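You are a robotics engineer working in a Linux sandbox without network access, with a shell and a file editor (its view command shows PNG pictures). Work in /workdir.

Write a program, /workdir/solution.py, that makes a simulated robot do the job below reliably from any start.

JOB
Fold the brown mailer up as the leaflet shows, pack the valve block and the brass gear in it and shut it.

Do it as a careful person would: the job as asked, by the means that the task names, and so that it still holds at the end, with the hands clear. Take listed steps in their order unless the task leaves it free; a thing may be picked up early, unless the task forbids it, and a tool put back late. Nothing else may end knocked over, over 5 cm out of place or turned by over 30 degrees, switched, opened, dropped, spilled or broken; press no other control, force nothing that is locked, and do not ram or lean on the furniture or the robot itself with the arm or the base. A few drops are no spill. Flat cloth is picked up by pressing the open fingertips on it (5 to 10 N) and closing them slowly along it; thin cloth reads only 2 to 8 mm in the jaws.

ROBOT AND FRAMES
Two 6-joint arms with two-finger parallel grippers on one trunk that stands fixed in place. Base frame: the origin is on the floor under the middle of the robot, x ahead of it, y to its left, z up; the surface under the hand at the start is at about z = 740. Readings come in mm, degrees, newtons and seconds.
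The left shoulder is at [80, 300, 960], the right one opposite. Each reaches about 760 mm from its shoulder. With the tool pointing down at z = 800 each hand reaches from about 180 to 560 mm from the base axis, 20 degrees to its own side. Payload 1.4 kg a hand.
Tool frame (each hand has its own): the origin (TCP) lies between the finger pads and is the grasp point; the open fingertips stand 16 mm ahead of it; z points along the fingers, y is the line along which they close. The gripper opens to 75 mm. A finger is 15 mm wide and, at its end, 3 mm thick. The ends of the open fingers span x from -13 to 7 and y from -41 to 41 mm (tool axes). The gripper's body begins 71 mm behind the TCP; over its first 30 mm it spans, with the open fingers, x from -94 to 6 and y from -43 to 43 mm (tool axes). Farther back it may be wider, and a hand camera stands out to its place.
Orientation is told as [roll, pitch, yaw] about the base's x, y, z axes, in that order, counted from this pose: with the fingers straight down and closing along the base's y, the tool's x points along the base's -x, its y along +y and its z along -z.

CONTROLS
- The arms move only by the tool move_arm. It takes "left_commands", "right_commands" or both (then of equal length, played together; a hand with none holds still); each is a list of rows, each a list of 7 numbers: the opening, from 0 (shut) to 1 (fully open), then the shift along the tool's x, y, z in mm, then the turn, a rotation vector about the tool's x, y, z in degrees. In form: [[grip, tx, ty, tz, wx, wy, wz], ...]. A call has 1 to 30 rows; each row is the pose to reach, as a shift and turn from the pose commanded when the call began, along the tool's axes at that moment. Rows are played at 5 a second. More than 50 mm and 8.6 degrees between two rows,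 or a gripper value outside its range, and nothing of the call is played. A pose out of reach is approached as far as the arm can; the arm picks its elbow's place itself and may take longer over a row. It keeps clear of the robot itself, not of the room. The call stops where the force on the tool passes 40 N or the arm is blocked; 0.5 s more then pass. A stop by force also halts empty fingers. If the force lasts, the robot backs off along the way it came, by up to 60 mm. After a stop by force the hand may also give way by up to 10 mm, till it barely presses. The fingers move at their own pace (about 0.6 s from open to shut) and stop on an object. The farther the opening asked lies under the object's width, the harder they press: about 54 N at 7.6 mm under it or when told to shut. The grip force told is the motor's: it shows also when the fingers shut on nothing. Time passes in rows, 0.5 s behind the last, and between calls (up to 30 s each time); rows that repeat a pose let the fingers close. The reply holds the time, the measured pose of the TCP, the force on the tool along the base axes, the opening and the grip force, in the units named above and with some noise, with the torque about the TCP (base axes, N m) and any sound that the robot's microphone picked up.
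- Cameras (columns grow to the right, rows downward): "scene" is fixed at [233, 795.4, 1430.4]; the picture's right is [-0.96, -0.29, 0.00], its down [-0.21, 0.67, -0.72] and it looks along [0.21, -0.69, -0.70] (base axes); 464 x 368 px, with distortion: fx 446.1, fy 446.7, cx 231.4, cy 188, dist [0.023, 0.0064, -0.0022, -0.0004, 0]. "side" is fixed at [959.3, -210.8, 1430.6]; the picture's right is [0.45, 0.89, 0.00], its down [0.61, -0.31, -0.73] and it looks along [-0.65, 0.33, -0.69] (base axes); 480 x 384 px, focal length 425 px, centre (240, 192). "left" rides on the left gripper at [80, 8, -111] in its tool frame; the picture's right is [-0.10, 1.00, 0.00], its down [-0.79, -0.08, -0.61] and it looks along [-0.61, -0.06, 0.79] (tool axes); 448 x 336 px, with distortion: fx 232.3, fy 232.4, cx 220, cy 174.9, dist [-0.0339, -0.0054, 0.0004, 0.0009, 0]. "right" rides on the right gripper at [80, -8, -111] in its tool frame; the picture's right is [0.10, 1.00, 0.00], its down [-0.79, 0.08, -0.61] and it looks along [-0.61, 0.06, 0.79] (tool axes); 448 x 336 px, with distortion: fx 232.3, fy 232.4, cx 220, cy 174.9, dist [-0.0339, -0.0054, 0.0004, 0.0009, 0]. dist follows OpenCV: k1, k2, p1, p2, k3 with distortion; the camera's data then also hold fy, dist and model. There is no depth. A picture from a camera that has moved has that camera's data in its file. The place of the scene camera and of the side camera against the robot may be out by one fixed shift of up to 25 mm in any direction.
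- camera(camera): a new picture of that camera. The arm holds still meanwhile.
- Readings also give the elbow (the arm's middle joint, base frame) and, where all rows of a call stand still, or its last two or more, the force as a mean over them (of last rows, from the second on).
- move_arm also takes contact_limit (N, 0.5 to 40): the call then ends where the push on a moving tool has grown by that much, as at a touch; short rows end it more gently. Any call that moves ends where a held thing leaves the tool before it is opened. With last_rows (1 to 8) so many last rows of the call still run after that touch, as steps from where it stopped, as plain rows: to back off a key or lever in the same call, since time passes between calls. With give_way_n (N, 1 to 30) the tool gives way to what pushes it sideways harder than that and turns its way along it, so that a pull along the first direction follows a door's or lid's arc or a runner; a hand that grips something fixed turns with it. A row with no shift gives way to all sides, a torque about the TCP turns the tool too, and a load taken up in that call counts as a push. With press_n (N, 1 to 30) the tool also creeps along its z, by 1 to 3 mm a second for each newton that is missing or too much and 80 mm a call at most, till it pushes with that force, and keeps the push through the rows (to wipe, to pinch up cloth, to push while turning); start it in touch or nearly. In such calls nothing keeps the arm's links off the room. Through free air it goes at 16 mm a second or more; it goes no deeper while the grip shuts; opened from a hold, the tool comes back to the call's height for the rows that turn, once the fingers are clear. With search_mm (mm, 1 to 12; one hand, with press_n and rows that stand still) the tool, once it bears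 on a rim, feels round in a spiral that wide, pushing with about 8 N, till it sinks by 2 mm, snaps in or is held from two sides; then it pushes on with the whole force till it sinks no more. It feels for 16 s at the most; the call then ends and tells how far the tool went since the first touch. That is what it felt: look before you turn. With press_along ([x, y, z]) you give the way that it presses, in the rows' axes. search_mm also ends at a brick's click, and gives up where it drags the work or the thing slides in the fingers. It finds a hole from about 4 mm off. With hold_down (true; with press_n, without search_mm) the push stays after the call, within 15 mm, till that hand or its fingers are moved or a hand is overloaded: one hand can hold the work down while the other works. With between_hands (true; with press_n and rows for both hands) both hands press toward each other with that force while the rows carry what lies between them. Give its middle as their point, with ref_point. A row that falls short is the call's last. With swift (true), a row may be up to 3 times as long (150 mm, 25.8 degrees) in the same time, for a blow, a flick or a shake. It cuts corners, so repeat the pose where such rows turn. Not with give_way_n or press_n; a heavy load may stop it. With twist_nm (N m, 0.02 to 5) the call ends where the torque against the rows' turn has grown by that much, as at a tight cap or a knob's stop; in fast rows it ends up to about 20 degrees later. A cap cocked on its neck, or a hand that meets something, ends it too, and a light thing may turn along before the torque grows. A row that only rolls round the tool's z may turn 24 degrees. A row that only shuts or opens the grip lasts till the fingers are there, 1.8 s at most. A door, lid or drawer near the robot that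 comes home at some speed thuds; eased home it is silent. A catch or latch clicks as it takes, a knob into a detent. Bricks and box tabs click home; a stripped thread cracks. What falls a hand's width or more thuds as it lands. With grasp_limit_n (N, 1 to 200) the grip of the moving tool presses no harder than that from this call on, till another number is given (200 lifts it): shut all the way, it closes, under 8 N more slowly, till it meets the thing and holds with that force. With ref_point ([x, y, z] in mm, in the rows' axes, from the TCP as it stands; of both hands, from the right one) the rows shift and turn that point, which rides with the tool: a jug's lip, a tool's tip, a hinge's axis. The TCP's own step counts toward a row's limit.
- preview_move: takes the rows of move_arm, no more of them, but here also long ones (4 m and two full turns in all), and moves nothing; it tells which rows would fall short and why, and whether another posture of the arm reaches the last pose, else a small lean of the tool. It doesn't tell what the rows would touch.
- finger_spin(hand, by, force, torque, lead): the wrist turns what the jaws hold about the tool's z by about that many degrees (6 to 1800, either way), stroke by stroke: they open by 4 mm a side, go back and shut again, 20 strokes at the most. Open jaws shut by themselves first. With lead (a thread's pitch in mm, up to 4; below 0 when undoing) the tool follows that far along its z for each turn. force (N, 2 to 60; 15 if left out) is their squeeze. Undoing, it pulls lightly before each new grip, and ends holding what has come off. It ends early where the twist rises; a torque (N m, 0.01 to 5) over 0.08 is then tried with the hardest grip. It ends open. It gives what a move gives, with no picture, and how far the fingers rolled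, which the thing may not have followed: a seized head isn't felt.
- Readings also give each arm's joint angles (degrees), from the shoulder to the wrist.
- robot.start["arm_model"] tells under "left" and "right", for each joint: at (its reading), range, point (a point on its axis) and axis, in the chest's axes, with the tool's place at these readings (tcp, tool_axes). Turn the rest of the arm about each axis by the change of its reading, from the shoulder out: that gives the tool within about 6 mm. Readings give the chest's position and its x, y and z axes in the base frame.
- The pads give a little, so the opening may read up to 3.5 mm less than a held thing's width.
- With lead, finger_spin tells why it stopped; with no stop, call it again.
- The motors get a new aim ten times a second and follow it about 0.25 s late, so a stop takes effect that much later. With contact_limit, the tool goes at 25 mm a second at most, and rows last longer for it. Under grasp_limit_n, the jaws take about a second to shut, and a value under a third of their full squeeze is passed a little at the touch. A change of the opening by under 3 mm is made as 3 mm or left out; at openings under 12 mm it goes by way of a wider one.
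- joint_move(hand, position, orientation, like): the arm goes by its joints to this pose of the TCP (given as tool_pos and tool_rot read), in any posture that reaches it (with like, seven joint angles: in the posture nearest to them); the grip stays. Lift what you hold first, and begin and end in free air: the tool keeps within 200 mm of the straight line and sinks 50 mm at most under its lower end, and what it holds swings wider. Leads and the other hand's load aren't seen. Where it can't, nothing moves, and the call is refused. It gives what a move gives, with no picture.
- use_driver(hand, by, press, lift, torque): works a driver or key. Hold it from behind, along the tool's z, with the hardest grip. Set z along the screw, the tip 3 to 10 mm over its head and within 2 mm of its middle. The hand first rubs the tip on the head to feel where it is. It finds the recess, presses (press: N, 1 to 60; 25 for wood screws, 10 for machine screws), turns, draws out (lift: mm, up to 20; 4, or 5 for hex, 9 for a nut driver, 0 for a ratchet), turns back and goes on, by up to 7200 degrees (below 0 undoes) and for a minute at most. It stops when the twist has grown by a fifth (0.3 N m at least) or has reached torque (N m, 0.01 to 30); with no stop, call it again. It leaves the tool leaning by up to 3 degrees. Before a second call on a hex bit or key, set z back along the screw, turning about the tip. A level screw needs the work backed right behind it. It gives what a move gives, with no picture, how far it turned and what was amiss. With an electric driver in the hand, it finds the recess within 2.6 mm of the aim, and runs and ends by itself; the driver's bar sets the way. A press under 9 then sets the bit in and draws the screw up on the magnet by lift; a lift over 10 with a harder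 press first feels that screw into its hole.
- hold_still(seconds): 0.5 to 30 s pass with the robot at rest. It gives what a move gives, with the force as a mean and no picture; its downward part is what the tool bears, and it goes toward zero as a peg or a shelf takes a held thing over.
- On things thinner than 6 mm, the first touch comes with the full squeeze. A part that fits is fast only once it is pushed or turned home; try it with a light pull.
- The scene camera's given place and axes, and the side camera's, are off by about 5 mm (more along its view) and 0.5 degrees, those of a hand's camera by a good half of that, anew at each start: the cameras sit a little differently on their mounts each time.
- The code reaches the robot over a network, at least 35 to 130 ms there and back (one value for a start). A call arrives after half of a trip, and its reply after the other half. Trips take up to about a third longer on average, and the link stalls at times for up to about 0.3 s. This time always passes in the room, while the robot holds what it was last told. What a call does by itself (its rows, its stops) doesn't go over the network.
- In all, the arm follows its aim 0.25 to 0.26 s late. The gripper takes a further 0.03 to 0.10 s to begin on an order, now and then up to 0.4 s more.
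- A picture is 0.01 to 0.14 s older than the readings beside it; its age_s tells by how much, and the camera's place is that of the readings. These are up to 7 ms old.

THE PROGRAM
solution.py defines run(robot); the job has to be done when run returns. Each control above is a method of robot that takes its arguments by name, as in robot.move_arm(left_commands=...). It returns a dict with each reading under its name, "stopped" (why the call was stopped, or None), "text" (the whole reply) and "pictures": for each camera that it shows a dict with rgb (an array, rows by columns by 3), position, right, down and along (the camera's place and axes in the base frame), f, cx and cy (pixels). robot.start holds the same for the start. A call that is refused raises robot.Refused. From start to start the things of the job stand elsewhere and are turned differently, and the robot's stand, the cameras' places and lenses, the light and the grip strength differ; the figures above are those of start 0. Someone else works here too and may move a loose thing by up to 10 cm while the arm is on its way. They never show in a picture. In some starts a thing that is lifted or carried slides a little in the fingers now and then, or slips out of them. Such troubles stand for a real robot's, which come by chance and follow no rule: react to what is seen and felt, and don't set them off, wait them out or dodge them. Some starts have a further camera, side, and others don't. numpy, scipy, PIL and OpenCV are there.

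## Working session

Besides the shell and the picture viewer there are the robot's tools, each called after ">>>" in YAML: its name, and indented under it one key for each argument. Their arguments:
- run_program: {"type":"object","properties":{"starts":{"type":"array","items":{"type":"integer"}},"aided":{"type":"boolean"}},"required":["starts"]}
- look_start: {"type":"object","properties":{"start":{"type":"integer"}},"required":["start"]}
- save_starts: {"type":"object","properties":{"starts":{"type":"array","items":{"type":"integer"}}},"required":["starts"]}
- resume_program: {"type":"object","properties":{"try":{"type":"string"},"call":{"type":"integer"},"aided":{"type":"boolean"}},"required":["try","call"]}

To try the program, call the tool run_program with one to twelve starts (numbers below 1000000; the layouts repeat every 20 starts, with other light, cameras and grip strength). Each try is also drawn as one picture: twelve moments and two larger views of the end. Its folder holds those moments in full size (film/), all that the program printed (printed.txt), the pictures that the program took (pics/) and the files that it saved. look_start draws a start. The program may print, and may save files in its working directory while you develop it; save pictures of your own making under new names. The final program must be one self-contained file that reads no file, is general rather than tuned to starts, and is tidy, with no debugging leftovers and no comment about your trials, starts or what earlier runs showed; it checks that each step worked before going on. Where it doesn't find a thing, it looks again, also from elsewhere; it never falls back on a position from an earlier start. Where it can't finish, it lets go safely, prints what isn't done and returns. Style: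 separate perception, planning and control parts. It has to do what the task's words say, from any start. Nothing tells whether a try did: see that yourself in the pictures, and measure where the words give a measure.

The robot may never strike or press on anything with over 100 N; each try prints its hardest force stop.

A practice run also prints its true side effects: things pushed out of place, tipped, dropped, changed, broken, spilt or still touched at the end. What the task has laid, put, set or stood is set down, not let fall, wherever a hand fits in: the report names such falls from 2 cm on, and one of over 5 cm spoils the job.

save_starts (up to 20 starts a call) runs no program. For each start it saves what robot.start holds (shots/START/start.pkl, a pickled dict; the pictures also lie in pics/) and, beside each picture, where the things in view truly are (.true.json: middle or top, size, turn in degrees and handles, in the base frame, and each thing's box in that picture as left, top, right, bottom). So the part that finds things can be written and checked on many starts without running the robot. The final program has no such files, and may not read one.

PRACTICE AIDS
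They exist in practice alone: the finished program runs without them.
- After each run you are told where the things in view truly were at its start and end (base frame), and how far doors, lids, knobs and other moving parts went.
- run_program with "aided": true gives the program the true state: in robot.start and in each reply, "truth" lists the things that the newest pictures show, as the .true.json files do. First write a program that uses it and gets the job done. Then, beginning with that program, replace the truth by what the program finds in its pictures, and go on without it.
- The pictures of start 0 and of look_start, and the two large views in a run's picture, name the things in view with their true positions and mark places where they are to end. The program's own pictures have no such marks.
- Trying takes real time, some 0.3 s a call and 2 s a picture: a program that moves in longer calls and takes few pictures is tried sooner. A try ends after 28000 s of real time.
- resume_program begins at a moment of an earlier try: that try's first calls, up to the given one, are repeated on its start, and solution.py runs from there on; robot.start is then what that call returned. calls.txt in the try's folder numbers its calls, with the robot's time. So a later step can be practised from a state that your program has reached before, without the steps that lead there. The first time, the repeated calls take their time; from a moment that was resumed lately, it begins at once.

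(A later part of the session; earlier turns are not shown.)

```bash
cd /workdir && cat src/a_geometry.py src/b_models.py
```

```text
"""Fold a roll-end mailer, pack a valve block and a brass gear in it and shut it."""
from typing import NamedTuple

import cv2
import numpy as np
from scipy.optimize import least_squares
from scipy.spatial.transform import Rotation

# ======================================================================
# Geometry: poses are 4 x 4 matrices; lengths are in mm, angles in degrees
# ======================================================================

HANDS = ("left", "right")
SIDE = {"left": 1, "right": -1}
OTHER = {"left": "right", "right": "left"}
X, Y, Z = np.eye(3)
POINTING_DOWN = np.diag([-1.0, 1.0, -1.0])


def cos(a):
    return np.cos(np.radians(a))


def sin(a):
    return np.sin(np.radians(a))


def unit(v):
    v = np.asarray(v, float)
    return v / np.maximum(np.linalg.norm(v, axis=-1, keepdims=True), 1e-9)


def turn(axis, angle):
    """Rotation matrix about a unit axis."""
    x, y, z = axis
    k = np.array([[0, -z, y], [z, 0, -x], [-y, x, 0]])
    return np.eye(3) + sin(angle) * k + (1 - cos(angle)) * k @ k


def from_rotvec(v):
    angle = np.linalg.norm(v)
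    return turn(np.asarray(v) / angle, angle) if angle > 1e-9 else np.eye(3)


def to_rotvec(rot):
    return Rotation.from_matrix(rot).as_rotvec(degrees=True)


def from_rpy(roll, pitch, yaw):
    return turn(Z, yaw) @ turn(Y, pitch) @ turn(X, roll) @ POINTING_DOWN


def to_rpy(rot):
    return Rotation.from_matrix(rot @ POINTING_DOWN).as_euler("xyz", degrees=True)


def pose(position=(0, 0, 0), rot=None):
    m = np.eye(4)
    m[:3, 3] = position
    if rot is not None:
        m[:3, :3] = rot
    return m


def pose_about(point, rot):
    """The motion that turns by rot about a point."""
    return pose(point - rot @ point, rot)


def small_motion(x):
    """A pose from a shift and a rotation vector."""
    return pose(x[:3], from_rotvec(x[3:]))


def motion_vector(m):
    return np.r_[m[:3, 3], to_rotvec(m[:3, :3])]


def on_table(x, y, yaw, height):
    return pose((x, y, height), turn(Z, yaw))


def between(a, b, share):
    """The pose that lies a share of the way from a to b."""
    spin = to_rotvec(a[:3, :3].T @ b[:3, :3])
    return pose(a[:3, 3] + share * (b[:3, 3] - a[:3, 3]), a[:3, :3] @ from_rotvec(share * spin))


def inverse(m):
    return pose(-m[:3, :3].T @ m[:3, 3], m[:3, :3].T)


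def apply(m, points):
    return np.asarray(points, float) @ m[:3, :3].T + m[:3, 3]


def nearest_rotation(m):
    u, _, vt = np.linalg.svd(m)
    return u @ vt


def yaw_of(m):
    return np.degrees(np.arctan2(m[1, 0], m[0, 0]))


def wrap(angle, period=360.0):
    return (angle + period / 2) % period - period / 2


# ======================================================================
# Models of the mailer and of the robot
# ======================================================================
# The mailer's frame lies in the middle of its floor panel, on the table:
# u (x) points to the lid, v (y) to the left, z up.

TABLE = 740.0
CARD = 3.0
HALF_DEPTH, HALF_WIDTH = 56.5, 98.2
WALL = 62.7
EAR_HINGE, EAR = 95.0, 52.0
LID, HALF_LID, TUCK = 109.8, 86.7, 58.0
WALL_TOP, INNER_WALL = 6.7, 60.0
SIDE_REACH = HALF_WIDTH + WALL + 0.5 + WALL_TOP + INNER_WALL


def _mirrored(half):
    return half + [(u, -v) for u, v in reversed(half)]


def _blank():
    """name -> (parent, point on the crease, crease axis, outline in the flat blank)"""
    d, top = HALF_DEPTH, HALF_DEPTH + WALL
    notch = [(-top, 10), (-top + 7, 7), (-top + 10, 0.1)]
    panels = {
        "floor": (None, None, None, _mirrored([(-d, HALF_WIDTH), (d, HALF_WIDTH)])),
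        "front": ("floor", (-d, 0), Y, _mirrored(notch[::-1] + [(-top, 95), (-d, 95)])),
        "back": ("floor", (d, 0), -Y, _mirrored([(d, 95), (top, 95)])),
        "lid": ("back", (top, 0), -Y, _mirrored([(top, HALF_LID), (229, HALF_LID)])),
        "tuck": ("lid", (229, 0), -Y, _mirrored([(229, 82), (269, 82), (277, 79), (283, 73), (286, 64)])),
    }
    ear = [(59.5, 95), (59.5, 147), (102, 147), (116.5, 123), (117.5, 95)]
    wing = [(121, HALF_LID), (124, 100), (135, 116), (149, 129), (169, 141), (204, 141), (222, HALF_LID)]
    outer = [(-57.5, HALF_WIDTH), (-57.5, 161.4), (57.5, 161.4), (57.5, HALF_WIDTH)]
    rim = [(-54.5, 161.4), (-54.5, 168.1), (54.5, 168.1), (54.5, 161.4)]
    edge = [(52, 228), (40.5, 228), (38, 231), (22, 231), (19.5, 228)]
    inner = [(-54.5, 168.1), (54.5, 168.1)] + edge + [(-u, v) for u, v in reversed(edge)]
    for hand, s in SIDE.items():
        for name, parent, hinge, outline in (
                ("front ear", "front", EAR_HINGE, [(-u, v) for u, v in ear]),
                ("back ear", "back", EAR_HINGE, ear),
                ("wing", "lid", HALF_LID, wing),
                ("outer", "floor", HALF_WIDTH, outer),
                ("rim", f"{hand} outer", 161.4, rim),
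                ("inner", f"{hand} rim", 168.1, inner)):
            panels[f"{hand} {name}"] = (parent, (0, s * hinge), s * X, [(u, s * v) for u, v in outline])
    return panels


PANELS = _blank()
CREASES = [name for name in PANELS if name != "floor"]
OUTLINES = {name: np.array([(u, v, CARD / 2) for u, v in p[3]]) for name, p in PANELS.items()}


class Mailer:
    """Where the mailer lies and how far each crease is folded."""

    def __init__(self, frame, angles=None):
        self.frame = frame
        self.angles = dict.fromkeys(CREASES, 0.0)
        self.angles.update(angles or {})

    def folded(self, angles):
        return Mailer(self.frame, {**self.angles, **angles})

    def panel_poses(self):
        """name -> motion that takes the flat blank's points of that panel to the base frame"""
        poses = {"floor": self.frame}
        for name in CREASES:
            parent, point, axis, _ = PANELS[name]
            poses[name] = poses[parent] @ pose_about(np.array([*point, CARD / 2]), turn(axis, self.angles[name]))
        return poses


class ArmModel:
    """Forward and inverse kinematics of one arm."""

    JOINTS = [0, 1, 3, 4, 5, 6]
    STIFFNESS = np.array([200, 190, 200, 14.5, 14.5, 6.5])  # N m / rad, motors and links together
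    DRAG = np.array([0.6, 1.6, 1.3, 0.22, 0.22, 0.08])  # N m of friction
    FRICTION = np.array([0.05, 0.22, 0.16, 0.6, 0.65, 0.55])  # degrees by which a moving joint trails

    def __init__(self, model, chest):
        self.at, self.range, points, axes = (np.array(model[k], float)[self.JOINTS]
                                             for k in ("at", "range", "point", "axis"))
        self.points, self.axes = points + chest, unit(axes)
        self.tool = pose(np.add(model["tcp"], chest), nearest_rotation(np.array(model["tool_axes"]).T))

    def chain(self, joints):
        """The tool's pose and each joint's point and axis."""
        m, points, axes = np.eye(4), [], []
        for point, axis, angle in zip(self.points, self.axes, joints - self.at):
            points.append(apply(m, point))
            axes.append(m[:3, :3] @ axis)
            m = m @ pose_about(point, turn(axis, angle))
        return m @ self.tool, np.array(points), np.array(axes)

    def deflection(self, joints, point, force):
        """By how much the joints must be told to go further, so that a point pushes with a force."""
        _, points, axes = self.chain(joints)
        return np.degrees(np.cross(axes, (point - points) / 1000) @ force / self.STIFFNESS)

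    def links(self, joints):
        """Convex pieces that hold the arm's links and its camera."""
        tool, points, _ = self.chain(joints)
        stick = [apply(tool, _cuboid((-20, 100), (-22, 22), (-140, -105)))]
        ball = 42 * np.vstack([np.eye(3), -np.eye(3), _cuboid(*[(-0.65, 0.65)] * 3)])
        return stick + [np.vstack([a + ball, b + ball]) for a, b in zip(points[1:], points[2:])]

    def solve(self, goal, joints=None):
        """Joint angles for a tool pose, and by how much they miss it."""
        joints = self.at.copy() if joints is None else np.array(joints, float)
        for _ in range(40):
            tool, points, axes = self.chain(joints)
            error = np.r_[goal[:3, 3] - tool[:3, 3], 200 * np.radians(to_rotvec(goal[:3, :3] @ tool[:3, :3].T))]
            if np.linalg.norm(error) < 0.05:
                break
            jac = np.vstack([np.cross(axes, tool[:3, 3] - points).T, 200 * axes.T])
            step = np.degrees(np.linalg.solve(jac.T @ jac + 25 * np.eye(6), jac.T @ error))
            joints = np.clip(joints + step * min(1.0, 25 / np.abs(step).max()), *self.range.T)
        return joints, np.linalg.norm(error)


class Calibration:
    """How an arm and its camera truly stand against what the motors read."""

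    SPREAD = np.array([0.6, 0.5, 0.6, 0.8, 1.1, 1.0, 2.0, 2.0, 2.0, 0.3, 0.3, 0.3])
    SAG = np.array([0, 0, 0.004, 0.005, 0.002, 0])
    WEIGHT_AT = np.array([-30.0, 0, -110])

    def __init__(self, model, errors=np.zeros(12)):
        """errors: six joint offsets, then the camera's shift and turn on its mount"""
        self.model, self.errors = model, errors

    def offsets(self, joints):
        """True joint angles less those read."""
        tool, points, axes = self.model.chain(joints)
        return self.errors[:6] + self.SAG * (np.cross(apply(tool, self.WEIGHT_AT) - points, -Z) * axes).sum(1)

    def correction(self, joints):
        """The motion from the tool's pose as read to its true pose."""
        return self.model.chain(joints + self.offsets(joints))[0] @ inverse(self.model.chain(joints)[0])

    def camera(self, joints, reported):
        return self.correction(joints) @ reported @ small_motion(self.errors[6:])


def _cuboid(x, y, z):
    return np.array([(a, b, c) for a in x for b in y for c in z], float)


# Sections through a finger: z in the tool's frame, x of its sloping back, thickness.
FINGER = [(16, -5, 3), (-10, -26, 6), (-37, -50, 17), (-58, -90, 28), (-71, -90, 29)]
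TIP = np.array([0.5, 0.0, 16.0])
OPENING = 75.0
CAMERA_AT, CAMERA_ALONG = np.array([80.0, 0, -111]), np.array([-0.61, 0, 0.79])


def hand_parts(width):
    """Convex pieces of a hand in its tool frame."""
    parts = []
    for s in (1, -1):
        sections = [_cuboid((back, 6), (s * width / 2, s * (width / 2 + thick)), (z,)) for z, back, thick in FINGER]
        parts += [np.vstack(pair) for pair in zip(sections, sections[1:])]
    return parts + [_cuboid((-90, 6), (-30, 30), (-71, -61)), _cuboid((-94, 6), (-45, 45), (-101, -71)),
                    _cuboid((-73, -13), (-30, 30), (-200, -101))]
```

```bash
cd /workdir && cat src/c_perception.py src/d_planning.py
```

```text
# ======================================================================
# Perception
# ======================================================================


class View:
    """A picture, where its camera stood, and which of its pixels the robot hides."""

    def __init__(self, picture, hand=None, joints=None):
        self.hand, self.joints = hand, joints
        self.rgb = picture["rgb"]
        axes = np.c_[picture["right"], picture["down"], picture["along"]]
        self.reported = self.pose = pose(picture["position"], nearest_rotation(axes))
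        self.focal = np.array([picture["f"], picture.get("fy", picture["f"])])
        self.centre = np.array([picture["cx"], picture["cy"]])
        self.dist = np.array(picture.get("dist", np.zeros(5)), float)
        logs = np.log(self.rgb.astype(np.float32) + 10)
        self.warmth = logs[..., 0] - (logs[..., 1] + logs[..., 2]) / 2
        self.light = logs.mean(2)
        self.hidden = np.zeros(self.light.shape, np.uint8)

    def project(self, points, at=None):
        """Pixels and depths of points of the base frame."""
        local = apply(inverse(self.pose if at is None else at), points)
        depth = local[..., 2]
        x, y = np.moveaxis(local[..., :2] / np.maximum(depth, 1.0)[..., None], -1, 0)
        k1, k2, p1, p2, k3 = self.dist
        r = np.minimum(x * x + y * y, 2.5)
        gain = 1 + r * (k1 + r * (k2 + r * k3))
        bent = np.stack([x * gain + 2 * p1 * x * y + p2 * (r + 2 * x * x),
                         y * gain + 2 * p2 * x * y + p1 * (r + 2 * y * y)], -1)
        return bent * self.focal + self.centre, depth

    def hide(self, parts, margin):
        """Marks the pixels that these convex bodies cover."""
        covered = np.zeros_like(self.hidden)
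        for part in parts:
            pixels, depth = self.project(part)
            if (depth > 5).sum() >= 3:
                hull = cv2.convexHull(np.clip(pixels[depth > 5], -3000, 3000).astype(np.int32))
                cv2.fillConvexPoly(covered, hull, 1)
        self.hidden |= cv2.dilate(covered, np.ones((2 * margin + 1,) * 2, np.uint8))

    def sample(self, image, pixels):
        """Values of an image at pixels, and whether these can be seen."""
        maps = np.clip(pixels, -99, 9999).astype(np.float32).reshape(-1, pixels.shape[-2], 2)
        values = cv2.remap(image, maps, None, cv2.INTER_LINEAR, borderMode=cv2.BORDER_REPLICATE)
        seen = cv2.remap(self.hidden, maps, None, cv2.INTER_NEAREST, borderValue=1) == 0
        return values.reshape(pixels.shape[:-1] + image.shape[2:]), seen.reshape(pixels.shape[:-1])


def _edge_samples(step=4.0):
    """Points along the panels' borders: panel, point and outward direction in the flat blank."""
    panels, points, outward = [], [], []
    for index, outline in enumerate(OUTLINES.values()):
        following = np.roll(outline, -1, 0)
        normal = np.sign(np.cross(outline, following).sum(0)[2]) * Z
        for a, b in zip(outline, following):
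            count = int(np.linalg.norm(b - a) // step)
            panels += [index] * count
            points += [a + (b - a) * (k + 0.5) / count for k in range(count)]
            outward += [np.cross(unit(b - a), normal)] * count
    return np.array(panels), np.array(points), np.array(outward)


def _within(outline, points):
    """Which points lie inside a polygon."""
    x, y = points[..., 0, None], points[..., 1, None]
    a, b = outline, np.roll(outline, -1, 0)
    crossing = a[:, 0] + (y - a[:, 1]) * (b[:, 0] - a[:, 0]) / (b[:, 1] - a[:, 1] + 1e-9)
    return (((a[:, 1] > y) != (b[:, 1] > y)) & (x < crossing)).sum(-1) % 2 == 1


EDGE_PANEL, EDGE_POINT, EDGE_OUTWARD = _edge_samples()
ON_RIM_OF_BLANK = ~np.any([_within(outline, EDGE_POINT + reach * EDGE_OUTWARD)
                           for outline in OUTLINES.values() for reach in (2, 5, 8)], 0)


def find_steps(view, image, pixels, normals, reach, least):
    """How far along each normal the image drops most steeply, and where it does so clearly."""
    steps = np.arange(-reach - 3, reach + 3.01, 0.5)
    line = pixels[:, None] + steps[:, None] * normals[:, None]
    across = normals[:, None, ::-1] * (1, -1)
    profiles, seen = view.sample(image, np.array([line + k * across for k in (-1.5, 0, 1.5)]))
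    drop = cv2.filter2D(profiles.mean(0), -1, np.array([[1, 1, 1, 1, 0.7, 0, -0.7, -1, -1, -1, -1]]) / 4.7)
    usable = cv2.erode(seen[1].astype(np.uint8), np.ones((1, 11), np.uint8)) > 0
    drop[~usable | (np.abs(steps) > reach)] = 0
    best = np.clip(np.argmax(drop * np.exp(-0.35 * (steps / reach) ** 2), 1), 1, len(steps) - 2)
    before, peak, after = (drop[np.arange(len(best)), best + k] for k in (-1, 0, 1))
    offsets = steps[best] + 0.5 * np.clip(0.5 * (before - after) / (before - 2 * peak + after - 1e-9), -1, 1)
    return offsets, (peak > least) & (before > 0) & (after > 0)


class Sighting:
    """The pose of a hand's camera against the flat blank, fitted to the blank's outline."""

    def __init__(self, view, frame, place):
        """place: numbers the spots where the blank has lain"""
        self.view, self.place = view, place
        points = apply(frame, EDGE_POINT[ON_RIM_OF_BLANK])
        outward = EDGE_OUTWARD[ON_RIM_OF_BLANK] @ frame[:3, :3].T
        camera = view.pose
        for reach in (40, 30, 20, 12, 8, 5, 4, 4):
            pixels, depth = view.project(points, camera)
            along = unit(view.project(points + np.cross(Z, outward), camera)[0] - pixels)
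            normals = along[:, ::-1] * (1, -1)
            normals *= np.sign(((view.project(points + outward, camera)[0] - pixels) * normals).sum(1))[:, None]
            thickness = np.abs(((view.project(points + Z * CARD / 2, camera)[0] - pixels) * normals).sum(1))
            offsets, found = find_steps(view, view.warmth, pixels, normals, reach, 0.12)
            found &= depth > 30
            targets = pixels + normals * (offsets - thickness)[:, None]

            def misses(x):
                moved = view.project(points[found], camera @ small_motion(x))[0]
                return ((moved - targets[found]) * normals[found]).sum(1)

            for _ in range(4):
                miss = misses(np.zeros(6))
                jac = np.array([(misses(0.01 * e) - miss) / 0.01 for e in np.eye(6)]).T
                weighted = jac.T / (1 + (6 * miss / reach) ** 2)
                information = weighted @ jac + np.diag([1, 1, 1, 10, 10, 10]) * reach ** 2 / 500
                camera = camera @ small_motion(-np.linalg.solve(information, weighted @ miss))
        self.camera = inverse(frame) @ camera
        self.support = int((np.abs(miss) < 1).sum())
        self.good = self.support > 70 and self.support > 0.7 * len(miss)
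        spread = np.linalg.inv(information) + np.diag([0.5, 0.5, 0.5, 0.15, 0.15, 0.15]) ** 2
        self.weight = np.linalg.cholesky(np.linalg.inv(spread)).T


def calibrate(calibrations, frames, sightings):
    """Both arms' calibrations and the blank's frames that agree best with the sightings."""
    def unpack(x):
        fitted = {hand: Calibration(calibrations[hand].model, x[12 * k:12 * k + 12]) for k, hand in enumerate(HANDS)}
        return fitted, [on_table(*spot, TABLE) for spot in x[24:].reshape(-1, 3)]

    known = {}

    def camera(calibration, view):
        key = id(view), calibration.errors.tobytes()
        if key not in known:
            known[key] = calibration.camera(view.joints, view.reported)
        return known[key]

    def misses(x):
        fitted, spots = unpack(x)
        rows = [s.weight @ motion_vector(inverse(spots[s.place] @ s.camera) @ camera(fitted[s.view.hand], s.view))
                for s in sightings]
        return np.concatenate(rows + [x[:24] / np.tile(Calibration.SPREAD, 2), (x - start)[24:] / 100])

    start = np.concatenate([calibrations[hand].errors for hand in HANDS] + [(*f[:2, 3], yaw_of(f)) for f in frames])
    return unpack(least_squares(misses, start, loss="soft_l1", f_scale=2.5, max_nfev=10).x)


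# ======================================================================
# Planning: tool poses for the left hand in the mailer's frame; the right hand mirrors them
# ======================================================================

MIRROR = np.diag([1.0, -1.0, 1.0, 1.0])


def attitude(lean, swing=0.0, spin=0.0):
    """The hand leans outward by lean, that lean is swung toward the robot, and the hand spins about its fingers."""
    return turn(Z, swing) @ turn(X, -lean) @ from_rpy(0, 0, spin)


class Way(NamedTuple):
    """A way point: the tool's pose, the opening, and the force with which a point of the tool pushes."""
    pose: np.ndarray
    opening: float
    force: np.ndarray = np.zeros(3)
    point: np.ndarray = TIP

    def shifted(self, shift):
        return self._replace(pose=pose(shift) @ self.pose)

    def pushing(self, force):
        return self._replace(force=np.array(force, float))

    def toward(self, other, share):
        rot = between(self.pose, other.pose, share)[:3, :3]
        opening, force, point, place = (a + share * (b - a) for a, b in zip(
            (*self[1:], apply(self.pose, self.point)), (*other[1:], apply(other.pose, other.point))))
        return Way(pose(place - rot @ point, rot), opening, force, point)


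def fingertip_at(place, rot, opening=0.0, finger=1):
    """The way point that puts the inner edge of one fingertip at a place."""
    point = TIP + finger * opening / 2 * Y
    return Way(pose(np.array(place, float) - rot @ point, rot), opening, point=point)


def placed(hand, frame, path):
    """A path planned for the left hand, for this hand in the base frame."""
    flip = np.eye(4) if hand == "left" else MIRROR
    return [Way(frame @ flip @ way.pose @ flip, way.opening, (frame @ flip)[:3, :3] @ way.force, apply(flip, way.point))
            for way in path]


def unplaced(hand, frame, way):
    """The reverse of placed, for one way point."""
    flip = np.eye(4) if hand == "left" else MIRROR
    return placed(hand, flip @ inverse(frame) @ flip, [way])[0]


def withdrawn(way, distance):
    """A way point drawn back along the fingers."""
    return way.shifted(-distance * way.pose[:3, 2])


def looking_at(target, distance, rot):
    """The tool pose that aims the hand's camera at a point."""
    return pose(target - rot @ (CAMERA_AT + distance * CAMERA_ALONG), rot)


CREASE_MOMENT = 1.95  # N mm for each mm of a crease's length
ABOVE_TABLE = 2.0


def finger_attitude(heading, tilt, lean):
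    """The fingers close along a heading; the hand leans along it, and tilts across it to its camera's side."""
    return turn(Z, heading) @ turn(X, -lean) @ turn(Y, -tilt) @ from_rpy(0, 0, 0)


class Flap(NamedTuple):
    """A flap that lies flat and is lifted by its edge with the inner face of one open finger."""
    hinge: np.ndarray
    outward: np.ndarray
    length: float
    moment: float
    thrust: float
    rot: np.ndarray
    finger: int

    def way(self, reach, height, push=(0, 0), across=0.0, rot=None, opening=OPENING):
        place = self.hinge + reach * self.outward + height * Z + across * Y
        way = fingertip_at(place, self.rot if rot is None else rot, opening, self.finger)
        return way.pushing(push[0] * self.outward + push[1] * Z)

    def catching(self):
        """Down beside the edge and against it; the finger stays on the table till it bears on the edge."""
        beside, thrust = self.length + 6, min(self.thrust, 9)
        return [self.way(beside, 10), self.way(beside, ABOVE_TABLE, (0, -4)),
                self.way(self.length, ABOVE_TABLE, (-thrust, -5)), self.way(self.length, ABOVE_TABLE, (-thrust, -3)),
                self.way(self.length, ABOVE_TABLE, (-thrust, -1)), self.way(self.length, ABOVE_TABLE, (-thrust, 0)),
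                self.way(self.length, ABOVE_TABLE + 1, (-self.thrust, 0))]

    def on_edge(self, angle, **more):
        """Friction carries the edge at first; from 40 degrees on it slides up the finger."""
        least = self.moment / self.length / max(sin(angle), 0.5)
        thrust = np.interp(angle, (22, 45), (self.thrust, min(least, self.thrust)))
        below = np.interp(angle, (40, 70), (0, 14))
        return self.way(self.length * cos(angle), ABOVE_TABLE + self.length * sin(angle) - below, (-thrust, 0), **more)

    def on_face(self, angle, lever, pushing=True, **more):
        force = pushing * self.moment / lever
        return self.way(lever * cos(angle) + CARD / 2 * sin(angle), CARD / 2 * (1 - cos(angle)) + lever * sin(angle),
                        (-force * sin(angle), force * cos(angle)), **more)


WALL_MOMENT = CREASE_MOMENT * 2 * EAR_HINGE
FRONT = Flap(np.array([-HALF_DEPTH, 35, 0]), -X, WALL, WALL_MOMENT, 16, finger_attitude(-90, 15, -5), -1)
BACK = Flap(np.array([HALF_DEPTH, 114, 0]), X, 156.5, WALL_MOMENT, 8, finger_attitude(-75, 15, 5), 1)
SIDE_WALL = Flap(np.array([0, HALF_WIDTH, 0]), Y, 129.8, CREASE_MOMENT * 115, 5, finger_attitude(0, 25, 5), 1)


def holding(u, v, tilt=35.0, back=8.0):
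    """Shut fingertips on the card; the hand is narrow along u."""
    return fingertip_at((u, v, CARD + 2), finger_attitude(-90, tilt, -back))


HOLDING_SIDE = fingertip_at((0, 162, CARD + 2), finger_attitude(-90, 42, 0), OPENING, 0)
REST = Way(pose((-60, 300, 200), finger_attitude(-45, 10, 0)), OPENING)


def lift_path(flap, angle):
    """From the caught edge up to an angle."""
    return [flap.on_edge(a) for a in np.linspace(0, angle, int(angle // 6) + 1)[1:]]


def back_wall_path(start, end):
    """The finger pushes the left wing; it slides toward the wall as the lid comes down."""
    def way(angle, pushing=True):
        tilt = np.interp(angle, (40, 70, 140, 172), (15, 47, 47, 35))
        rot = finger_attitude(np.interp(angle, (40, 70), (-75, -90)), tilt, np.interp(angle, (100, 160), (5, 12)))
        opening = np.interp(angle, (90, 130, 165), (OPENING, 30, 12))
        if angle < 85:
            return BACK.on_edge(angle, rot=rot, opening=opening)
        lever, across = np.interp(angle, (90, 130, 160, 170), (135, 120, 72, 60)), np.interp(angle, (130, 160), (0, -38))
        return BACK.on_face(angle, lever, pushing, rot=rot, across=across, opening=opening)

    return [way(a) for a in np.linspace(start, end, int(abs(end - start) // 10) + 2)]


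def front_wall_path(start, end):
    def way(angle):
        rot = finger_attitude(-90, np.interp(angle, (40, 80), (15, 40)), -np.interp(angle, (100, 160), (5, 10)))
        more = dict(rot=rot, across=np.interp(angle, (90, 140), (0, 15)), opening=np.interp(angle, (45, 100), (OPENING, 22)))
        return FRONT.on_edge(angle, **more) if angle < 85 else FRONT.on_face(angle, 47, **more)

    return [way(a) for a in np.linspace(start, end, int(abs(end - start) // 10) + 2)]
```

```bash
cd /workdir && cat src/e_control.py src/f_job.py dev/dbg.py
```

```text
# ======================================================================
# Control
# ======================================================================


class Trouble(Exception):
    """A step did not go as planned."""


class Hand:
    """One arm: what it last read and what it was last told."""

    def __init__(self, name, start):
        self.name = name
        self.model = ArmModel(start["arm_model"][name], np.array(start["chest position"]))
        self.calibration = Calibration(self.model)
        self.read(start)
        self.halt(min(self.width, OPENING))

    def read(self, reply):
        self.reading = pose(reply[f"{self.name}_tool_pos"], from_rpy(*reply[f"{self.name}_tool_rot"]))
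        self.joints = np.array(reply[f"{self.name}_joint angles"])[ArmModel.JOINTS]
        self.width = reply[f"{self.name}_gripper_width"]
        self.squeeze = reply[f"{self.name}_gripper_force"]
        self.force = np.array(reply[f"{self.name}_ft_force"])
        self.torque = np.array(reply[f"{self.name}_ft_torque"])

    def push(self, point):
        """The force with which a point of the tool pushes; the joints with least friction count most."""
        tool, points, axes = self.model.chain(self.joints)
        borne = np.cross(axes, (tool[:3, 3] - points) / 1000) @ self.force + axes @ self.torque
        levers = np.cross(axes, (apply(tool, point) - points) / 1000)
        return -np.linalg.lstsq(levers / ArmModel.DRAG[:, None], borne / ArmModel.DRAG, rcond=None)[0]

    @property
    def pose(self):
        """Where the tool truly is."""
        return self.calibration.correction(self.joints) @ self.reading

    def halt(self, opening):
        """The command now stands where the tool is."""
        self.command, self.aim = self.reading, Way(self.pose, opening)
        self.aimed_joints, self.heading = self.joints + self.calibration.offsets(self.joints), np.zeros(6)

    def command_for(self, way, slow=True):
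        """The pose to command next: it makes up for calibration, friction and the force wanted."""
        joints = self.model.solve(way.pose, self.aimed_joints)[0]
        self.heading = np.clip(self.heading + (joints - self.aimed_joints) / 0.4, -1, 1) * slow
        lead = (self.model.FRICTION * self.heading - self.calibration.offsets(joints)
                + self.model.deflection(joints, apply(way.pose, way.point), way.force))
        self.aim, self.aimed_joints = way, joints
        return self.model.chain(joints + lead)[0] @ inverse(self.model.chain(joints)[0]) @ way.pose


class Body:
    """Moves the hands through true poses and takes pictures."""

    def __init__(self, robot):
        self.robot = robot
        self.hands = {name: Hand(name, robot.start) for name in HANDS}
        self.cameras = set(robot.start["pictures"])
        self.heard = []

    def __getitem__(self, name):
        return self.hands[name]

    def _take_in(self, reply):
        for hand in self.hands.values():
            hand.read(reply)
        self.heard += [str(value) for key, value in reply.items() if "sound" in key and value]

    def _rows(self, paths, step, spin):
        """Paths of equal length, cut in step into way points of one row each."""
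        rows = [{name: self[name].aim for name in paths}]
        for ways in zip(*paths.values()):
            last, count = rows[-1], 1
            for name, way in zip(paths, ways):
                change = motion_vector(inverse(last[name].pose) @ way.pose)
                count = max(count, np.linalg.norm(change[:3]) / step, np.linalg.norm(change[3:]) / spin,
                            np.linalg.norm(way.force - last[name].force) / 4)
            count = int(np.ceil(count))
            rows += [{name: last[name].toward(way, k / count) for name, way in zip(paths, ways)}
                     for k in range(1, count + 1)]
        return rows[1:]

    def _send(self, order, names, **arguments):
        try:
            reply = order(**arguments)
            self._take_in(reply)
            reasons = [reply["stopped"]] + [f"{key}: {value}" for key, value in reply.items() if "out of reach" in key]
        except self.robot.Refused as refusal:
            reasons = [str(refusal)]
        for reason in filter(None, reasons):
            for name in names:
                self[name].halt(self[name].aim.opening)
            raise Trouble(f"a move did not get through ({reason})")

    def follow(self, paths, step=10.0, spin=5.0, **options):
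        """Plays a path for each hand named; step and spin limit the mm and degrees of a row."""
        rows = self._rows(paths, step, spin)
        for first in range(0, len(rows), 30):
            arguments = {}
            for name in paths:
                hand, origin = self[name], inverse(self[name].command)
                arguments[f"{name}_commands"] = table = []
                for row in rows[first:first + 30]:
                    hand.command = hand.command_for(row[name])
                    grip = float(np.clip(row[name].opening / OPENING, 0, 1))
                    table.append([grip] + motion_vector(origin @ hand.command).tolist())
            self._send(self.robot.move_arm, paths, **arguments, **options)

    def move(self, name, *path, **options):
        self.follow({name: path}, **options)

    def grip(self, name, opening, **options):
        self.move(name, *[self[name].aim._replace(opening=opening)] * 3, **options)

    def jump(self, name, way):
        """Through free air, by the joints; the opening stays."""
        hand = self[name]
        hand.command = hand.command_for(way._replace(opening=hand.aim.opening), slow=False)
        self._send(self.robot.joint_move, [name], hand=name, position=hand.command[:3, 3].tolist(),
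                   orientation=to_rpy(hand.command[:3, :3]).tolist())

    def wait(self, seconds=0.5):
        self._take_in(self.robot.hold_still(seconds=seconds))

    def look(self, camera):
        picture = self.robot.camera(camera=camera)["pictures"][camera]
        if camera in HANDS:
            view = View(picture, camera, self[camera].joints)
            view.pose = self[camera].calibration.camera(view.joints, view.reported)
        else:
            view = View(picture)
        for name, hand in self.hands.items():
            parts = [apply(hand.pose, part) for part in hand_parts(hand.width)]
            view.hide(parts[:-1] if name == camera else parts + hand.model.links(hand.joints), 7)
        return view


# ======================================================================
# The job
# ======================================================================

HOLD_FORCE = 20.0


class Job:
    """The steps of the job; self.mailer is what was last seen of the mailer."""

    def __init__(self, body, mailer):
        self.body, self.mailer = body, mailer
        self.holds = {}

    def place(self, hand, *path):
        return placed(hand, self.mailer.frame, path)

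    def move(self, hand, *path, **options):
        """Plays a path planned in the mailer's frame; a hand that holds the mailer pushes against it."""
        paths = {hand: self.place(hand, *path)}
        if OTHER[hand] in self.holds:
            hold = self.holds[OTHER[hand]]
            paths[OTHER[hand]] = [hold.pushing(hold.force - 0.8 * way.force * (1, 1, 0)) for way in paths[hand]]
        self.body.follow(paths, **options)

    def travel(self, hand, *path):
        self.move(hand, *path, step=35, spin=6)

    def here(self, hand):
        """The way point that a hand aims at, in the mailer's frame."""
        return unplaced(hand, self.mailer.frame, self.body[hand].aim).pushing((0, 0, 0))

    def rest(self, *hands):
        self.body.follow({hand: placed(hand, pose((380, 0, TABLE)), [REST]) for hand in hands}, step=35, spin=6)

    def hold(self, hand, way, force=HOLD_FORCE):
        self.travel(hand, withdrawn(way, 90), withdrawn(way, 12))
        self.move(hand, way, way.pushing(-force * Z))
        self.holds[hand] = self.body[hand].aim

    def let_go(self, hand):
        del self.holds[hand]
        way = self.here(hand)
        self.move(hand, way, way.shifted(8 * Z))
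        self.travel(hand, withdrawn(way.shifted(8 * Z), 90))

    def drag(self, goal, grips):
        """Both hands press on the card and slide it to a frame."""
        start = self.mailer.frame
        self.body.follow({hand: self.place(hand, withdrawn(grips[hand], 90), withdrawn(grips[hand], 12)) for hand in HANDS},
                         step=35, spin=6)
        paths = {}
        for hand in HANDS:
            ways = [placed(hand, between(start, goal, share), [grips[hand]])[0] for share in np.linspace(0, 1, 5)]
            push = 1.5 * unit(ways[-1].pose[:3, 3] - ways[0].pose[:3, 3]) - 5 * Z
            paths[hand] = ([ways[0].pushing(-5 * Z)] + [way.pushing(push) for way in ways]
                           + [ways[-1].pushing(push), ways[-1], ways[-1].shifted(10 * Z)])
        self.body.follow(paths)
        self.mailer = Mailer(goal, self.mailer.angles)
        self.body.follow({hand: self.place(hand, withdrawn(self.here(hand), 90)) for hand in HANDS}, step=35)

    def lift_edge(self, hand, flap, angle):
        """Catches a flap's edge and lifts it; tells whether the finger still has it."""
        self.travel(hand, flap.way(flap.length + 6, 80), flap.way(flap.length + 6, 20))
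        self.move(hand, *flap.catching(), *lift_path(flap, angle), step=4)
        way = self.body[hand].aim
        ahead = (apply(self.body[hand].pose, way.point) - apply(way.pose, way.point)) @ unit(way.force)
        return ahead < 2.0 * np.linalg.norm(way.force) + 3


# ---------------------------------------------------------------- development helpers
import pickle, base64, time, traceback
np.set_printoptions(precision=1, suppress=True, linewidth=200)
AB = {'front wall': 'front', 'back wall': 'back', 'lid': 'lid', 'tuck flap': 'tuck'}
for _h in HANDS:
    AB.update({f'{_h} front ear': f'{_h} front ear', f'{_h} back ear': f'{_h} back ear', f'{_h} outer wall': f'{_h} outer',
               f'{_h} wall top': f'{_h} rim', f'{_h} inner wall': f'{_h} inner', f'{_h} lid wing': f'{_h} wing'})
def short(n): return ''.join(x[0] for x in n.split()) if ' ' in n else n[0].upper()
class Spy:
    def __init__(s, robot, n=0):
        s.r = robot; s.start = robot.start; s.Refused = robot.Refused; s.n = n; s.T = {}; s.last = dict(robot.start); s.take(robot.start)
    def take(s, r):
        s.last.update(r)
        for t in r.get('truth', []): s.T[t['name'].replace('brown mailer ', '')] = t
    def __getattr__(s, name):
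        def call(**kw):
            if name != 'preview_move' or True: s.n += 1
            r = getattr(s.r, name)(**kw); s.take(r)
            extra = {k: v for k, v in r.items() if not k.startswith(('left_', 'right_', 'chest', 'truth', 'pict', 'text', 'time', 'stopped', 'taken', 'left joints', 'right joints'))}
            if extra or r.get('stopped'): print(f'#{s.n} EXTRA', str(extra)[:200], r.get('stopped'))
            return r
        return call
    def frame(s):
        m = s.T['brown mailer']; return on_table(*m['centre'][:2], m['yaw'] + 90, TABLE)
    def fine(s):
        A, B = [(0, 0)], [s.T['brown mailer']['centre'][:2]]
        for k, p in (('front wall', (-56.5, 0)), ('back wall', (56.5, 0)), ('left outer wall', (0, 98.2)), ('right outer wall', (0, -98.2))):
            if k in s.T and np.linalg.norm(apply(s.frame(), (*p, 0))[:2] - s.T[k]['pivot'][:2]) < 4: A.append(p); B.append(s.T[k]['pivot'][:2])
        if len(A) < 3: return s.frame()
        a, b = np.array(A) @ (1, 1j), np.array(B) @ (1, 1j); r = ((b - b.mean()) * (a - a.mean()).conj()).sum(); r /= abs(r); c = b.mean() - r * a.mean()
        return on_table(c.real, c.imag, np.degrees(np.angle(r)), TABLE)
    def angles(s): return {v: s.T[k]['now'] for k, v in AB.items() if k in s.T}
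    def state(s):
        m = s.T.get('brown mailer')
        if not m: return ''
        return f"{[round(x) for x in m['centre']]} y{m['yaw']+90:.0f} t{m['tilt']} " + ' '.join(f"{short(k)}={v:.0f}" for k, v in s.angles().items() if abs(v) >= 1.5)
def show(body, frame, h, tag=''):
    H = body[h]; tip = H.aim.point; I = inverse(frame); r = lambda v: ' '.join(f'{x:.1f}' for x in v)
    print(f"#{body.robot.n} {tag} {h[0]} tip={r(apply(I @ H.pose, tip))} err={r(apply(I @ H.pose, tip) - apply(I @ H.aim.pose, tip))} P={r(H.push(tip) @ frame[:3, :3])} w={H.width:.0f}/{H.squeeze:.0f} | {body.robot.state()}")
def save(name, body, **more):
    import sys, types
    m = types.ModuleType('sol'); m.__dict__.update(globals()); sys.modules['sol'] = m
    for v in list(globals().values()):
        if isinstance(v, type) and v.__module__ == __name__: v.__module__ = 'sol'
    spy = body.robot; body.robot = None
    pickle.dump(dict(body=body, n=spy.n, T=spy.T, **more), open(f'{name}.pkl', 'wb')); body.robot = spy
    print('SAVED', name, spy.n)
def restore(robot):
    import io
    class U(pickle.Unpickler):
        def find_class(s, m, n): return globals()[n] if m == 'sol' else super().find_class(m, n)
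    d = U(io.BytesIO(base64.b64decode(STATE))).load(); spy = Spy(robot, d['n']); spy.T = {**d['T'], **spy.T}; d['body'].robot = spy
    for H in d['body'].hands.values(): H.read(robot.start)
    return d
def truly(job, look=True):
    spy = job.body.robot
    if look: job.body.look('scene'); job.body.wait()
    job.mailer = Mailer(job.G @ spy.fine(), spy.angles()); print(f'#{spy.n}', spy.state())
def sh(job, h, tag=''): show(job.body, job.mailer.frame, h, tag)
def keep(name, job): save(name, job.body, F=job.mailer.frame, G=job.G, holds=job.holds)
def resume(robot):
    d = restore(robot); job = Job(d['body'], Mailer(d['F'], d['body'].robot.angles())); job.G = d.get('G'); job.holds = d.get('holds', {})
    return job
def run(robot):
    try: main(robot)
    except Exception: print(traceback.format_exc()[-700:])
```

```bash
cd /workdir && cat dev/x1.py dev/x7.py dev/x8.py dev/chk.py dev/mont.py; cat shots/17/pics/*scene*.true.json | head -c 5000; ls runs | tail -5
```

```text
PARK = Way(pose((260, 430, 950), from_rpy(0, 0, 0)), OPENING)
def survey_poses(hand, frame):
    out = []
    for lean, swing, spin, dist, at in ((5, 0, 0, 260, (40, 30)), (45, 0, 0, 260, (60, 40)), (50, 10, -70, 240, (30, 40)), (25, -30, 80, 250, (30, 50)), (35, 60, -10, 250, (30, 40)), (5, 0, -110, 250, (40, 30))):
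        out.append(Way(looking_at(np.array([*at, 0.]), dist, attitude(lean, swing, spin)), OPENING))
    return placed(hand, pose(frame[:3, 3]), out)
def main(robot):
    body = Body(Spy(robot)); spy = body.robot
    body.follow({h: placed(h, np.eye(4), [PARK]) for h in HANDS}, step=40)
    body.look('scene'); F = spy.frame(); S = []
    for h in HANDS:
        for p in survey_poses(h, F):
            if p.pose[2, 3] < 800: p.pose[2, 3] = 800
            body.jump(h, p)
            s = Sighting(body.look(h), F, 0)
            if s.good: S.append(s)
        body.jump(h, placed(h, np.eye(4), [PARK])[0])
    cal, (F2,) = calibrate({h: body[h].calibration for h in HANDS}, [F], S)
    for h in HANDS: body[h].calibration = cal[h]
    body.look('scene'); body.wait()
    save('s1', body, F=F2, F0=F)
    OUT = []
    for y in (60, 200):
      for att in ((0, 0, 0), (0, 0, -90), (0, 0, 80), (45, 0, 0), (45, 90, 0), (45, 90, -90), (30, 90, -90), (45, 50, 0)):
        for z in (760, 860):
            goal = pose((400, y, z), attitude(*att)); H = body['left']
            rows = [goal] + [pose((-k * 8, 0, 0)) @ goal for k in range(1, 30)]
            r = robot.preview_move(left_commands=[[0.] + motion_vector(inverse(H.command) @ g).tolist() for g in rows])
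            OUT.append(dict(y=y, att=att, z=z, r={k: v for k, v in r.items() if k != 'truth'}))
    pickle.dump(OUT, open('prev.pkl', 'wb'))
    F = F2
    P = lambda h, *w: placed(h, F, w)
    hold = fingertip_at((-20, 40, 4), attitude(35, 30, 0))
    body.jump('right', P('right', hold.shifted(50 * Z))[0]); body.grip('right', 0)
    body.move('right', *P('right', hold.shifted(6 * Z))); show(body, F, 'right', 'above')
    for d in (0, 6, 12, 18): body.move('right', *P('right', hold.pushing(-d * Z))); show(body, F, 'right', f'press {d}')
    R = attitude(10); u = 85
    tip = lambda v, z, R=R: fingertip_at((u, v, z), R, 75)
    body.jump('left', P('left', tip(154, 50))[0]); body.move('left', *P('left', tip(154, 8))); show(body, F, 'left', 'above')
    body.move('left', *P('left', tip(154, .5).pushing(-3 * Z))); show(body, F, 'left', 'down')
    for f in (0, 4, 8): body.move('left', *P('left', tip(147, .5).pushing((0, -f - 2, -2)))); show(body, F, 'left', f'f{f}')
    for a in (5, 10, 15, 20, 25, 30, 35, 40, 45): body.move('left', *P('left', tip(95 + 52 * cos(a), .5 + 52 * sin(a)).pushing((0, -8 * cos(a), -8 * sin(a))))); show(body, F, 'left', f'a{a}')
    body.move('left', *P('left', tip(160, 35))); show(body, F, 'left', 'off')
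    body.look('scene'); body.wait()
    save('s2', body, F=F)
def main(robot):
    job = resume(robot); body = job.body; spy = body.robot; spy.n = 30
    job.G = job.mailer.frame @ inverse(spy.fine())
    job.rest(*HANDS)
    f0 = body.follow
    def f1(paths, **kw):
        for k in range(len(paths['left'])):
            f0({h: [p[k]] for h, p in paths.items()}, **kw)
            if len(paths['left']) > 5 and k in (0, 1, 3, 5): [sh(job, h) for h in HANDS]
    body.follow = f1
    job.drag(on_table(320, 0, 0, TABLE), {h: holding(30, 130, 35, 0) for h in HANDS}); del body.follow; truly(job)
    job.rest('left')
    job.hold('right', holding(-5, 5, 35, 18)); sh(job, 'right', 'hold')
    print(job.lift_edge('left', BACK, 30)); sh(job, 'left', 'lift')
    for w in back_wall_path(35, 105): job.move('left', w); sh(job, 'left')
    for w in back_wall_path(100, 45)[::2]: job.move('left', w.pushing((0, 0, 0)))
    job.travel('left', job.here('left').shifted((10, 90, 20))); sh(job, 'left', 'off')
    job.let_go('right'); truly(job); job.rest('left')
    job.drag(on_table(380, 0, 0, TABLE), {h: holding(-10, 135, 35, 5) for h in HANDS}); truly(job)
    keep('s5', job)
def main(robot):
    job = resume(robot); body = job.body; spy = body.robot; spy.n = 30
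    job.G = job.mailer.frame @ inverse(spy.fine())
    job.rest(*HANDS); body.look('scene')
    for k, (tag, rot, op) in enumerate((('open up', finger_attitude(-90, 0, 0), 40), ('shut up', finger_attitude(-90, 0, 0), 0), ('open tilt', finger_attitude(-90, 20, 0), 40), ('open plate', finger_attitude(-90, -12, 0), 40),
                     ('lean15', attitude(15), 0), ('lean40', attitude(40), 0))):
        a = spy.fine(); job.mailer = Mailer(job.G @ a); dx = -30 if a[0, 3] > 345 else 30
        job.drag(pose((dx, 0, 0)) @ job.mailer.frame, {h: fingertip_at((10, 130, 3.5 + (tag == 'lean40')), rot, op, 0) for h in HANDS})
        b = spy.fine(); print(tag, dx, (b - a)[:2, 3], round(yaw_of(b) - yaw_of(a), 1))
    job.mailer = Mailer(job.G @ spy.fine()); job.rest('left')
    job.hold('right', holding(-5, 5, 35, 18)); flap = BACK
    job.mailer = Mailer(job.G @ spy.fine())
    job.travel('left', flap.way(flap.length + 6, 80), flap.way(flap.length + 6, 20))
    for w in flap.catching() + lift_path(flap, 18): job.move('left', w, step=4); sh(job, 'left')
import sys,glob,pickle
sys.path.insert(0,'/workdir/dev')
for f in sorted(glob.glob('/workdir/src/[a-z]_*.py')): exec(open(f).read())
from scipy.spatial import ConvexHull
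np.set_printoptions(precision=1,suppress=True,linewidth=220)
_st=pickle.load(open('/workdir/shots/17/start.pkl','rb'))
ARMS={h:ArmModel(_st['arm_model'][h],np.array([0,0,960.])) for h in HANDS}
GRID={}
for n,o in OUTLINES.items():
    g=np.stack(np.meshgrid(np.arange(-120,290,2.5),np.arange(-232,233,2.5),[1.5]),-1).reshape(-1,3)
    GRID[n]=np.vstack([g[_within(o,g)],o,EDGE_POINT[EDGE_PANEL==list(OUTLINES).index(n)]])
def parts(w):
    return hand_parts(w)+[_cuboid((70,98),(-20,20),(-134,-106)),_cuboid((-20,80),(-12,12),(-128,-112))]
_H={}
def hulls(w):
    w=round(w)
    if w not in _H: _H[w]=[ConvexHull(p).equations for p in parts(w)]
    return _H[w]
def short(n): return ''.join(x[0] for x in n.split()) if ' ' in n else n
def clear(T,w,M,lim=6):
    out={}
    for n,P in M.panel_poses().items():
        q=apply(inverse(T)@P,GRID[n]); q=q[np.linalg.norm(q-[0,0,-70],axis=1)<175]
        if len(q):
            D=np.array([(q@e[:,:3].T+e[:,3]).max(1).min() for e in hulls(w)])-1.5
            if D.min()<lim: out[short(n)]=f"{D.min():.0f}@{'abcdABCDpyWKS'[D.argmin()]}"
    return out
def report(hand,way,M,tag='',q=None):
    T,w=way[:2]; a=ARMS[hand]; q,e=a.solve(T,q); P=np.vstack([apply(T,p) for p in parts(w)])
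    far=apply(inverse(T),P)[:,2]<-20
    m=np.minimum(q-a.range[:,0],a.range[:,1]-q)
    pts=a.chain(q)[1]; low=P[P[:,2]<870]
    print(f"{tag:>8} miss={e:.0f} q={q.round().astype(int)} marg={m.min():.0f}(j{m.argmin()}) low={P[far,2].min()-740:.0f} xmin={low[:,0].min(initial=999):.0f} xmax={P[:,0].max():.0f}",' '.join(f'{k}:{v}' for k,v in clear(T,w,M).items()))
    return q
import sys,cv2,numpy as np,glob,os
def mont(files,out='/workdir/dev/t.png',cols=3,scale=1.0,label=True):
    ims=[]
    for f in files:
        im=cv2.imread(f) if isinstance(f,str) else f
        if scale!=1: im=cv2.resize(im,None,fx=scale,fy=scale,interpolation=cv2.INTER_CUBIC if scale>1 else cv2.INTER_AREA)
        if label and isinstance(f,str): cv2.putText(im,os.path.basename(f)[:-4],(3,14),0,.5,(0,255,255),1)
        ims.append(im)
    h=max(i.shape[0] for i in ims); w=max(i.shape[1] for i in ims); cols=min(cols,len(ims))
    M=np.zeros((h*((len(ims)+cols-1)//cols),w*cols,3),np.uint8)
    for k,i in enumerate(ims): M[k//cols*h:k//cols*h+i.shape[0],k%cols*w:k%cols*w+i.shape[1]]=i
    cv2.imwrite(out,M)
if __name__=='__main__':
    mont(sys.argv[3:],cols=int(sys.argv[1]),scale=float(sys.argv[2]))
{"time_s": 0.0, "things": [{"name": "brown mailer", "centre": [379.0, 4.0, 741.0], "size": [196.0, 113.0, 3.0], "yaw": -98.0, "tilt": 0, "foot_top_z": [740.0, 743.0], "box": [166, 186, 243, 227]}, {"name": "valve block", "centre": [484.0, 325.0, 748.0], "size": [80.0, 36.0, 17.0], "yaw": -75.0, "tilt": 0, "foot_top_z": [740.0, 757.0], "box": [298, 240, 333, 256]}, {"name": "brown mailer inside", "top": [383.0, 3.0, 743.0], "size": [152.0, 86.0], "yaw": -98.0}, {"name": "brass gear", "centre": [558.0, -288.0, 748.0], "size": [48.0, 47.0, 16.0], "yaw": 89.0, "tilt": 0, "foot_top_z": [740.0, 756.0], "box":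 [72, 226, 92, 243]}, {"name": "brown mailer right inner wall", "centre": [351.0, -194.0, 741.0], "handles": [[348.0, -217.0, 741.0]], "moves": "turns", "axis": [-0.99, 0.14, 0.0], "pivot": [355.0, -163.0, 741.0], "now": 0.0, "shut_open": [90.0, 0.0], "box": [128, 178, 162, 205]}, {"name": "brown mailer left inner wall", "centre": [406.0, 201.0, 741.0], "handles": [[410.0, 224.0, 741.0]], "moves": "turns", "axis": [0.99, -0.14, 0.0], "pivot": [402.0, 170.0, 741.0], "now": 0.0, "shut_open": [90.0, 0.0], "box": [255, 207, 285, 237]}, {"name": "brown mailer right wall top", "centre": [356.0, -160.0, 741.0], "moves": "turns", "axis": [-0.99, 0.14, 0.0], "pivot": [356.0, -156.0, 741.0], "now": 0.0, "shut_open": [90.0, 0.0], "box": [146, 182, 164, 205]}, {"name": "brown mailer left wall top", "centre": [402.0, 167.0, 741.0], "moves": "turns", "axis": [0.99, -0.14, 0.0], "pivot": [401.0, 163.0, 741.0], "now": 0.0, "shut_open": [90.0, 0.0], "box": [252, 206, 265, 232]}, {"name": "brown mailer right outer wall", "centre": [360.0, -125.0, 741.0], "moves": "turns", "axis": [-0.99, 0.14, 0.0], "pivot": [365.0, -94.0, 741.0], "now": -0.0, "shut_open": [90.0, 0.0], "box": [147, 181, 182, 211]}, {"name": "brown mailer right front ear", "centre": [276.0, -103.0, 741.0], "handles": [[277.0, -123.0, 741.0]], "moves": "turns", "axis": [-0.99, 0.14, 0.0], "pivot": [277.0, -78.0, 741.0], "now": -0.0, "shut_open": [90.0, 0.0], "box": [170, 173, 192, 186]}, {"name": "brown mailer left front ear", "centre": [310.0, 135.0, 741.0], "handles": [[316.0, 153.0, 741.0]], "moves": "turns", "axis": [0.99, -0.14, 0.0], "pivot": [304.0, 110.0, 741.0], "now": -0.0, "shut_open": [90.0, 0.0], "box": [243, 188, 263, 203]}]}024_start17
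025_start17
026_start17
027_start17
028_start17
```

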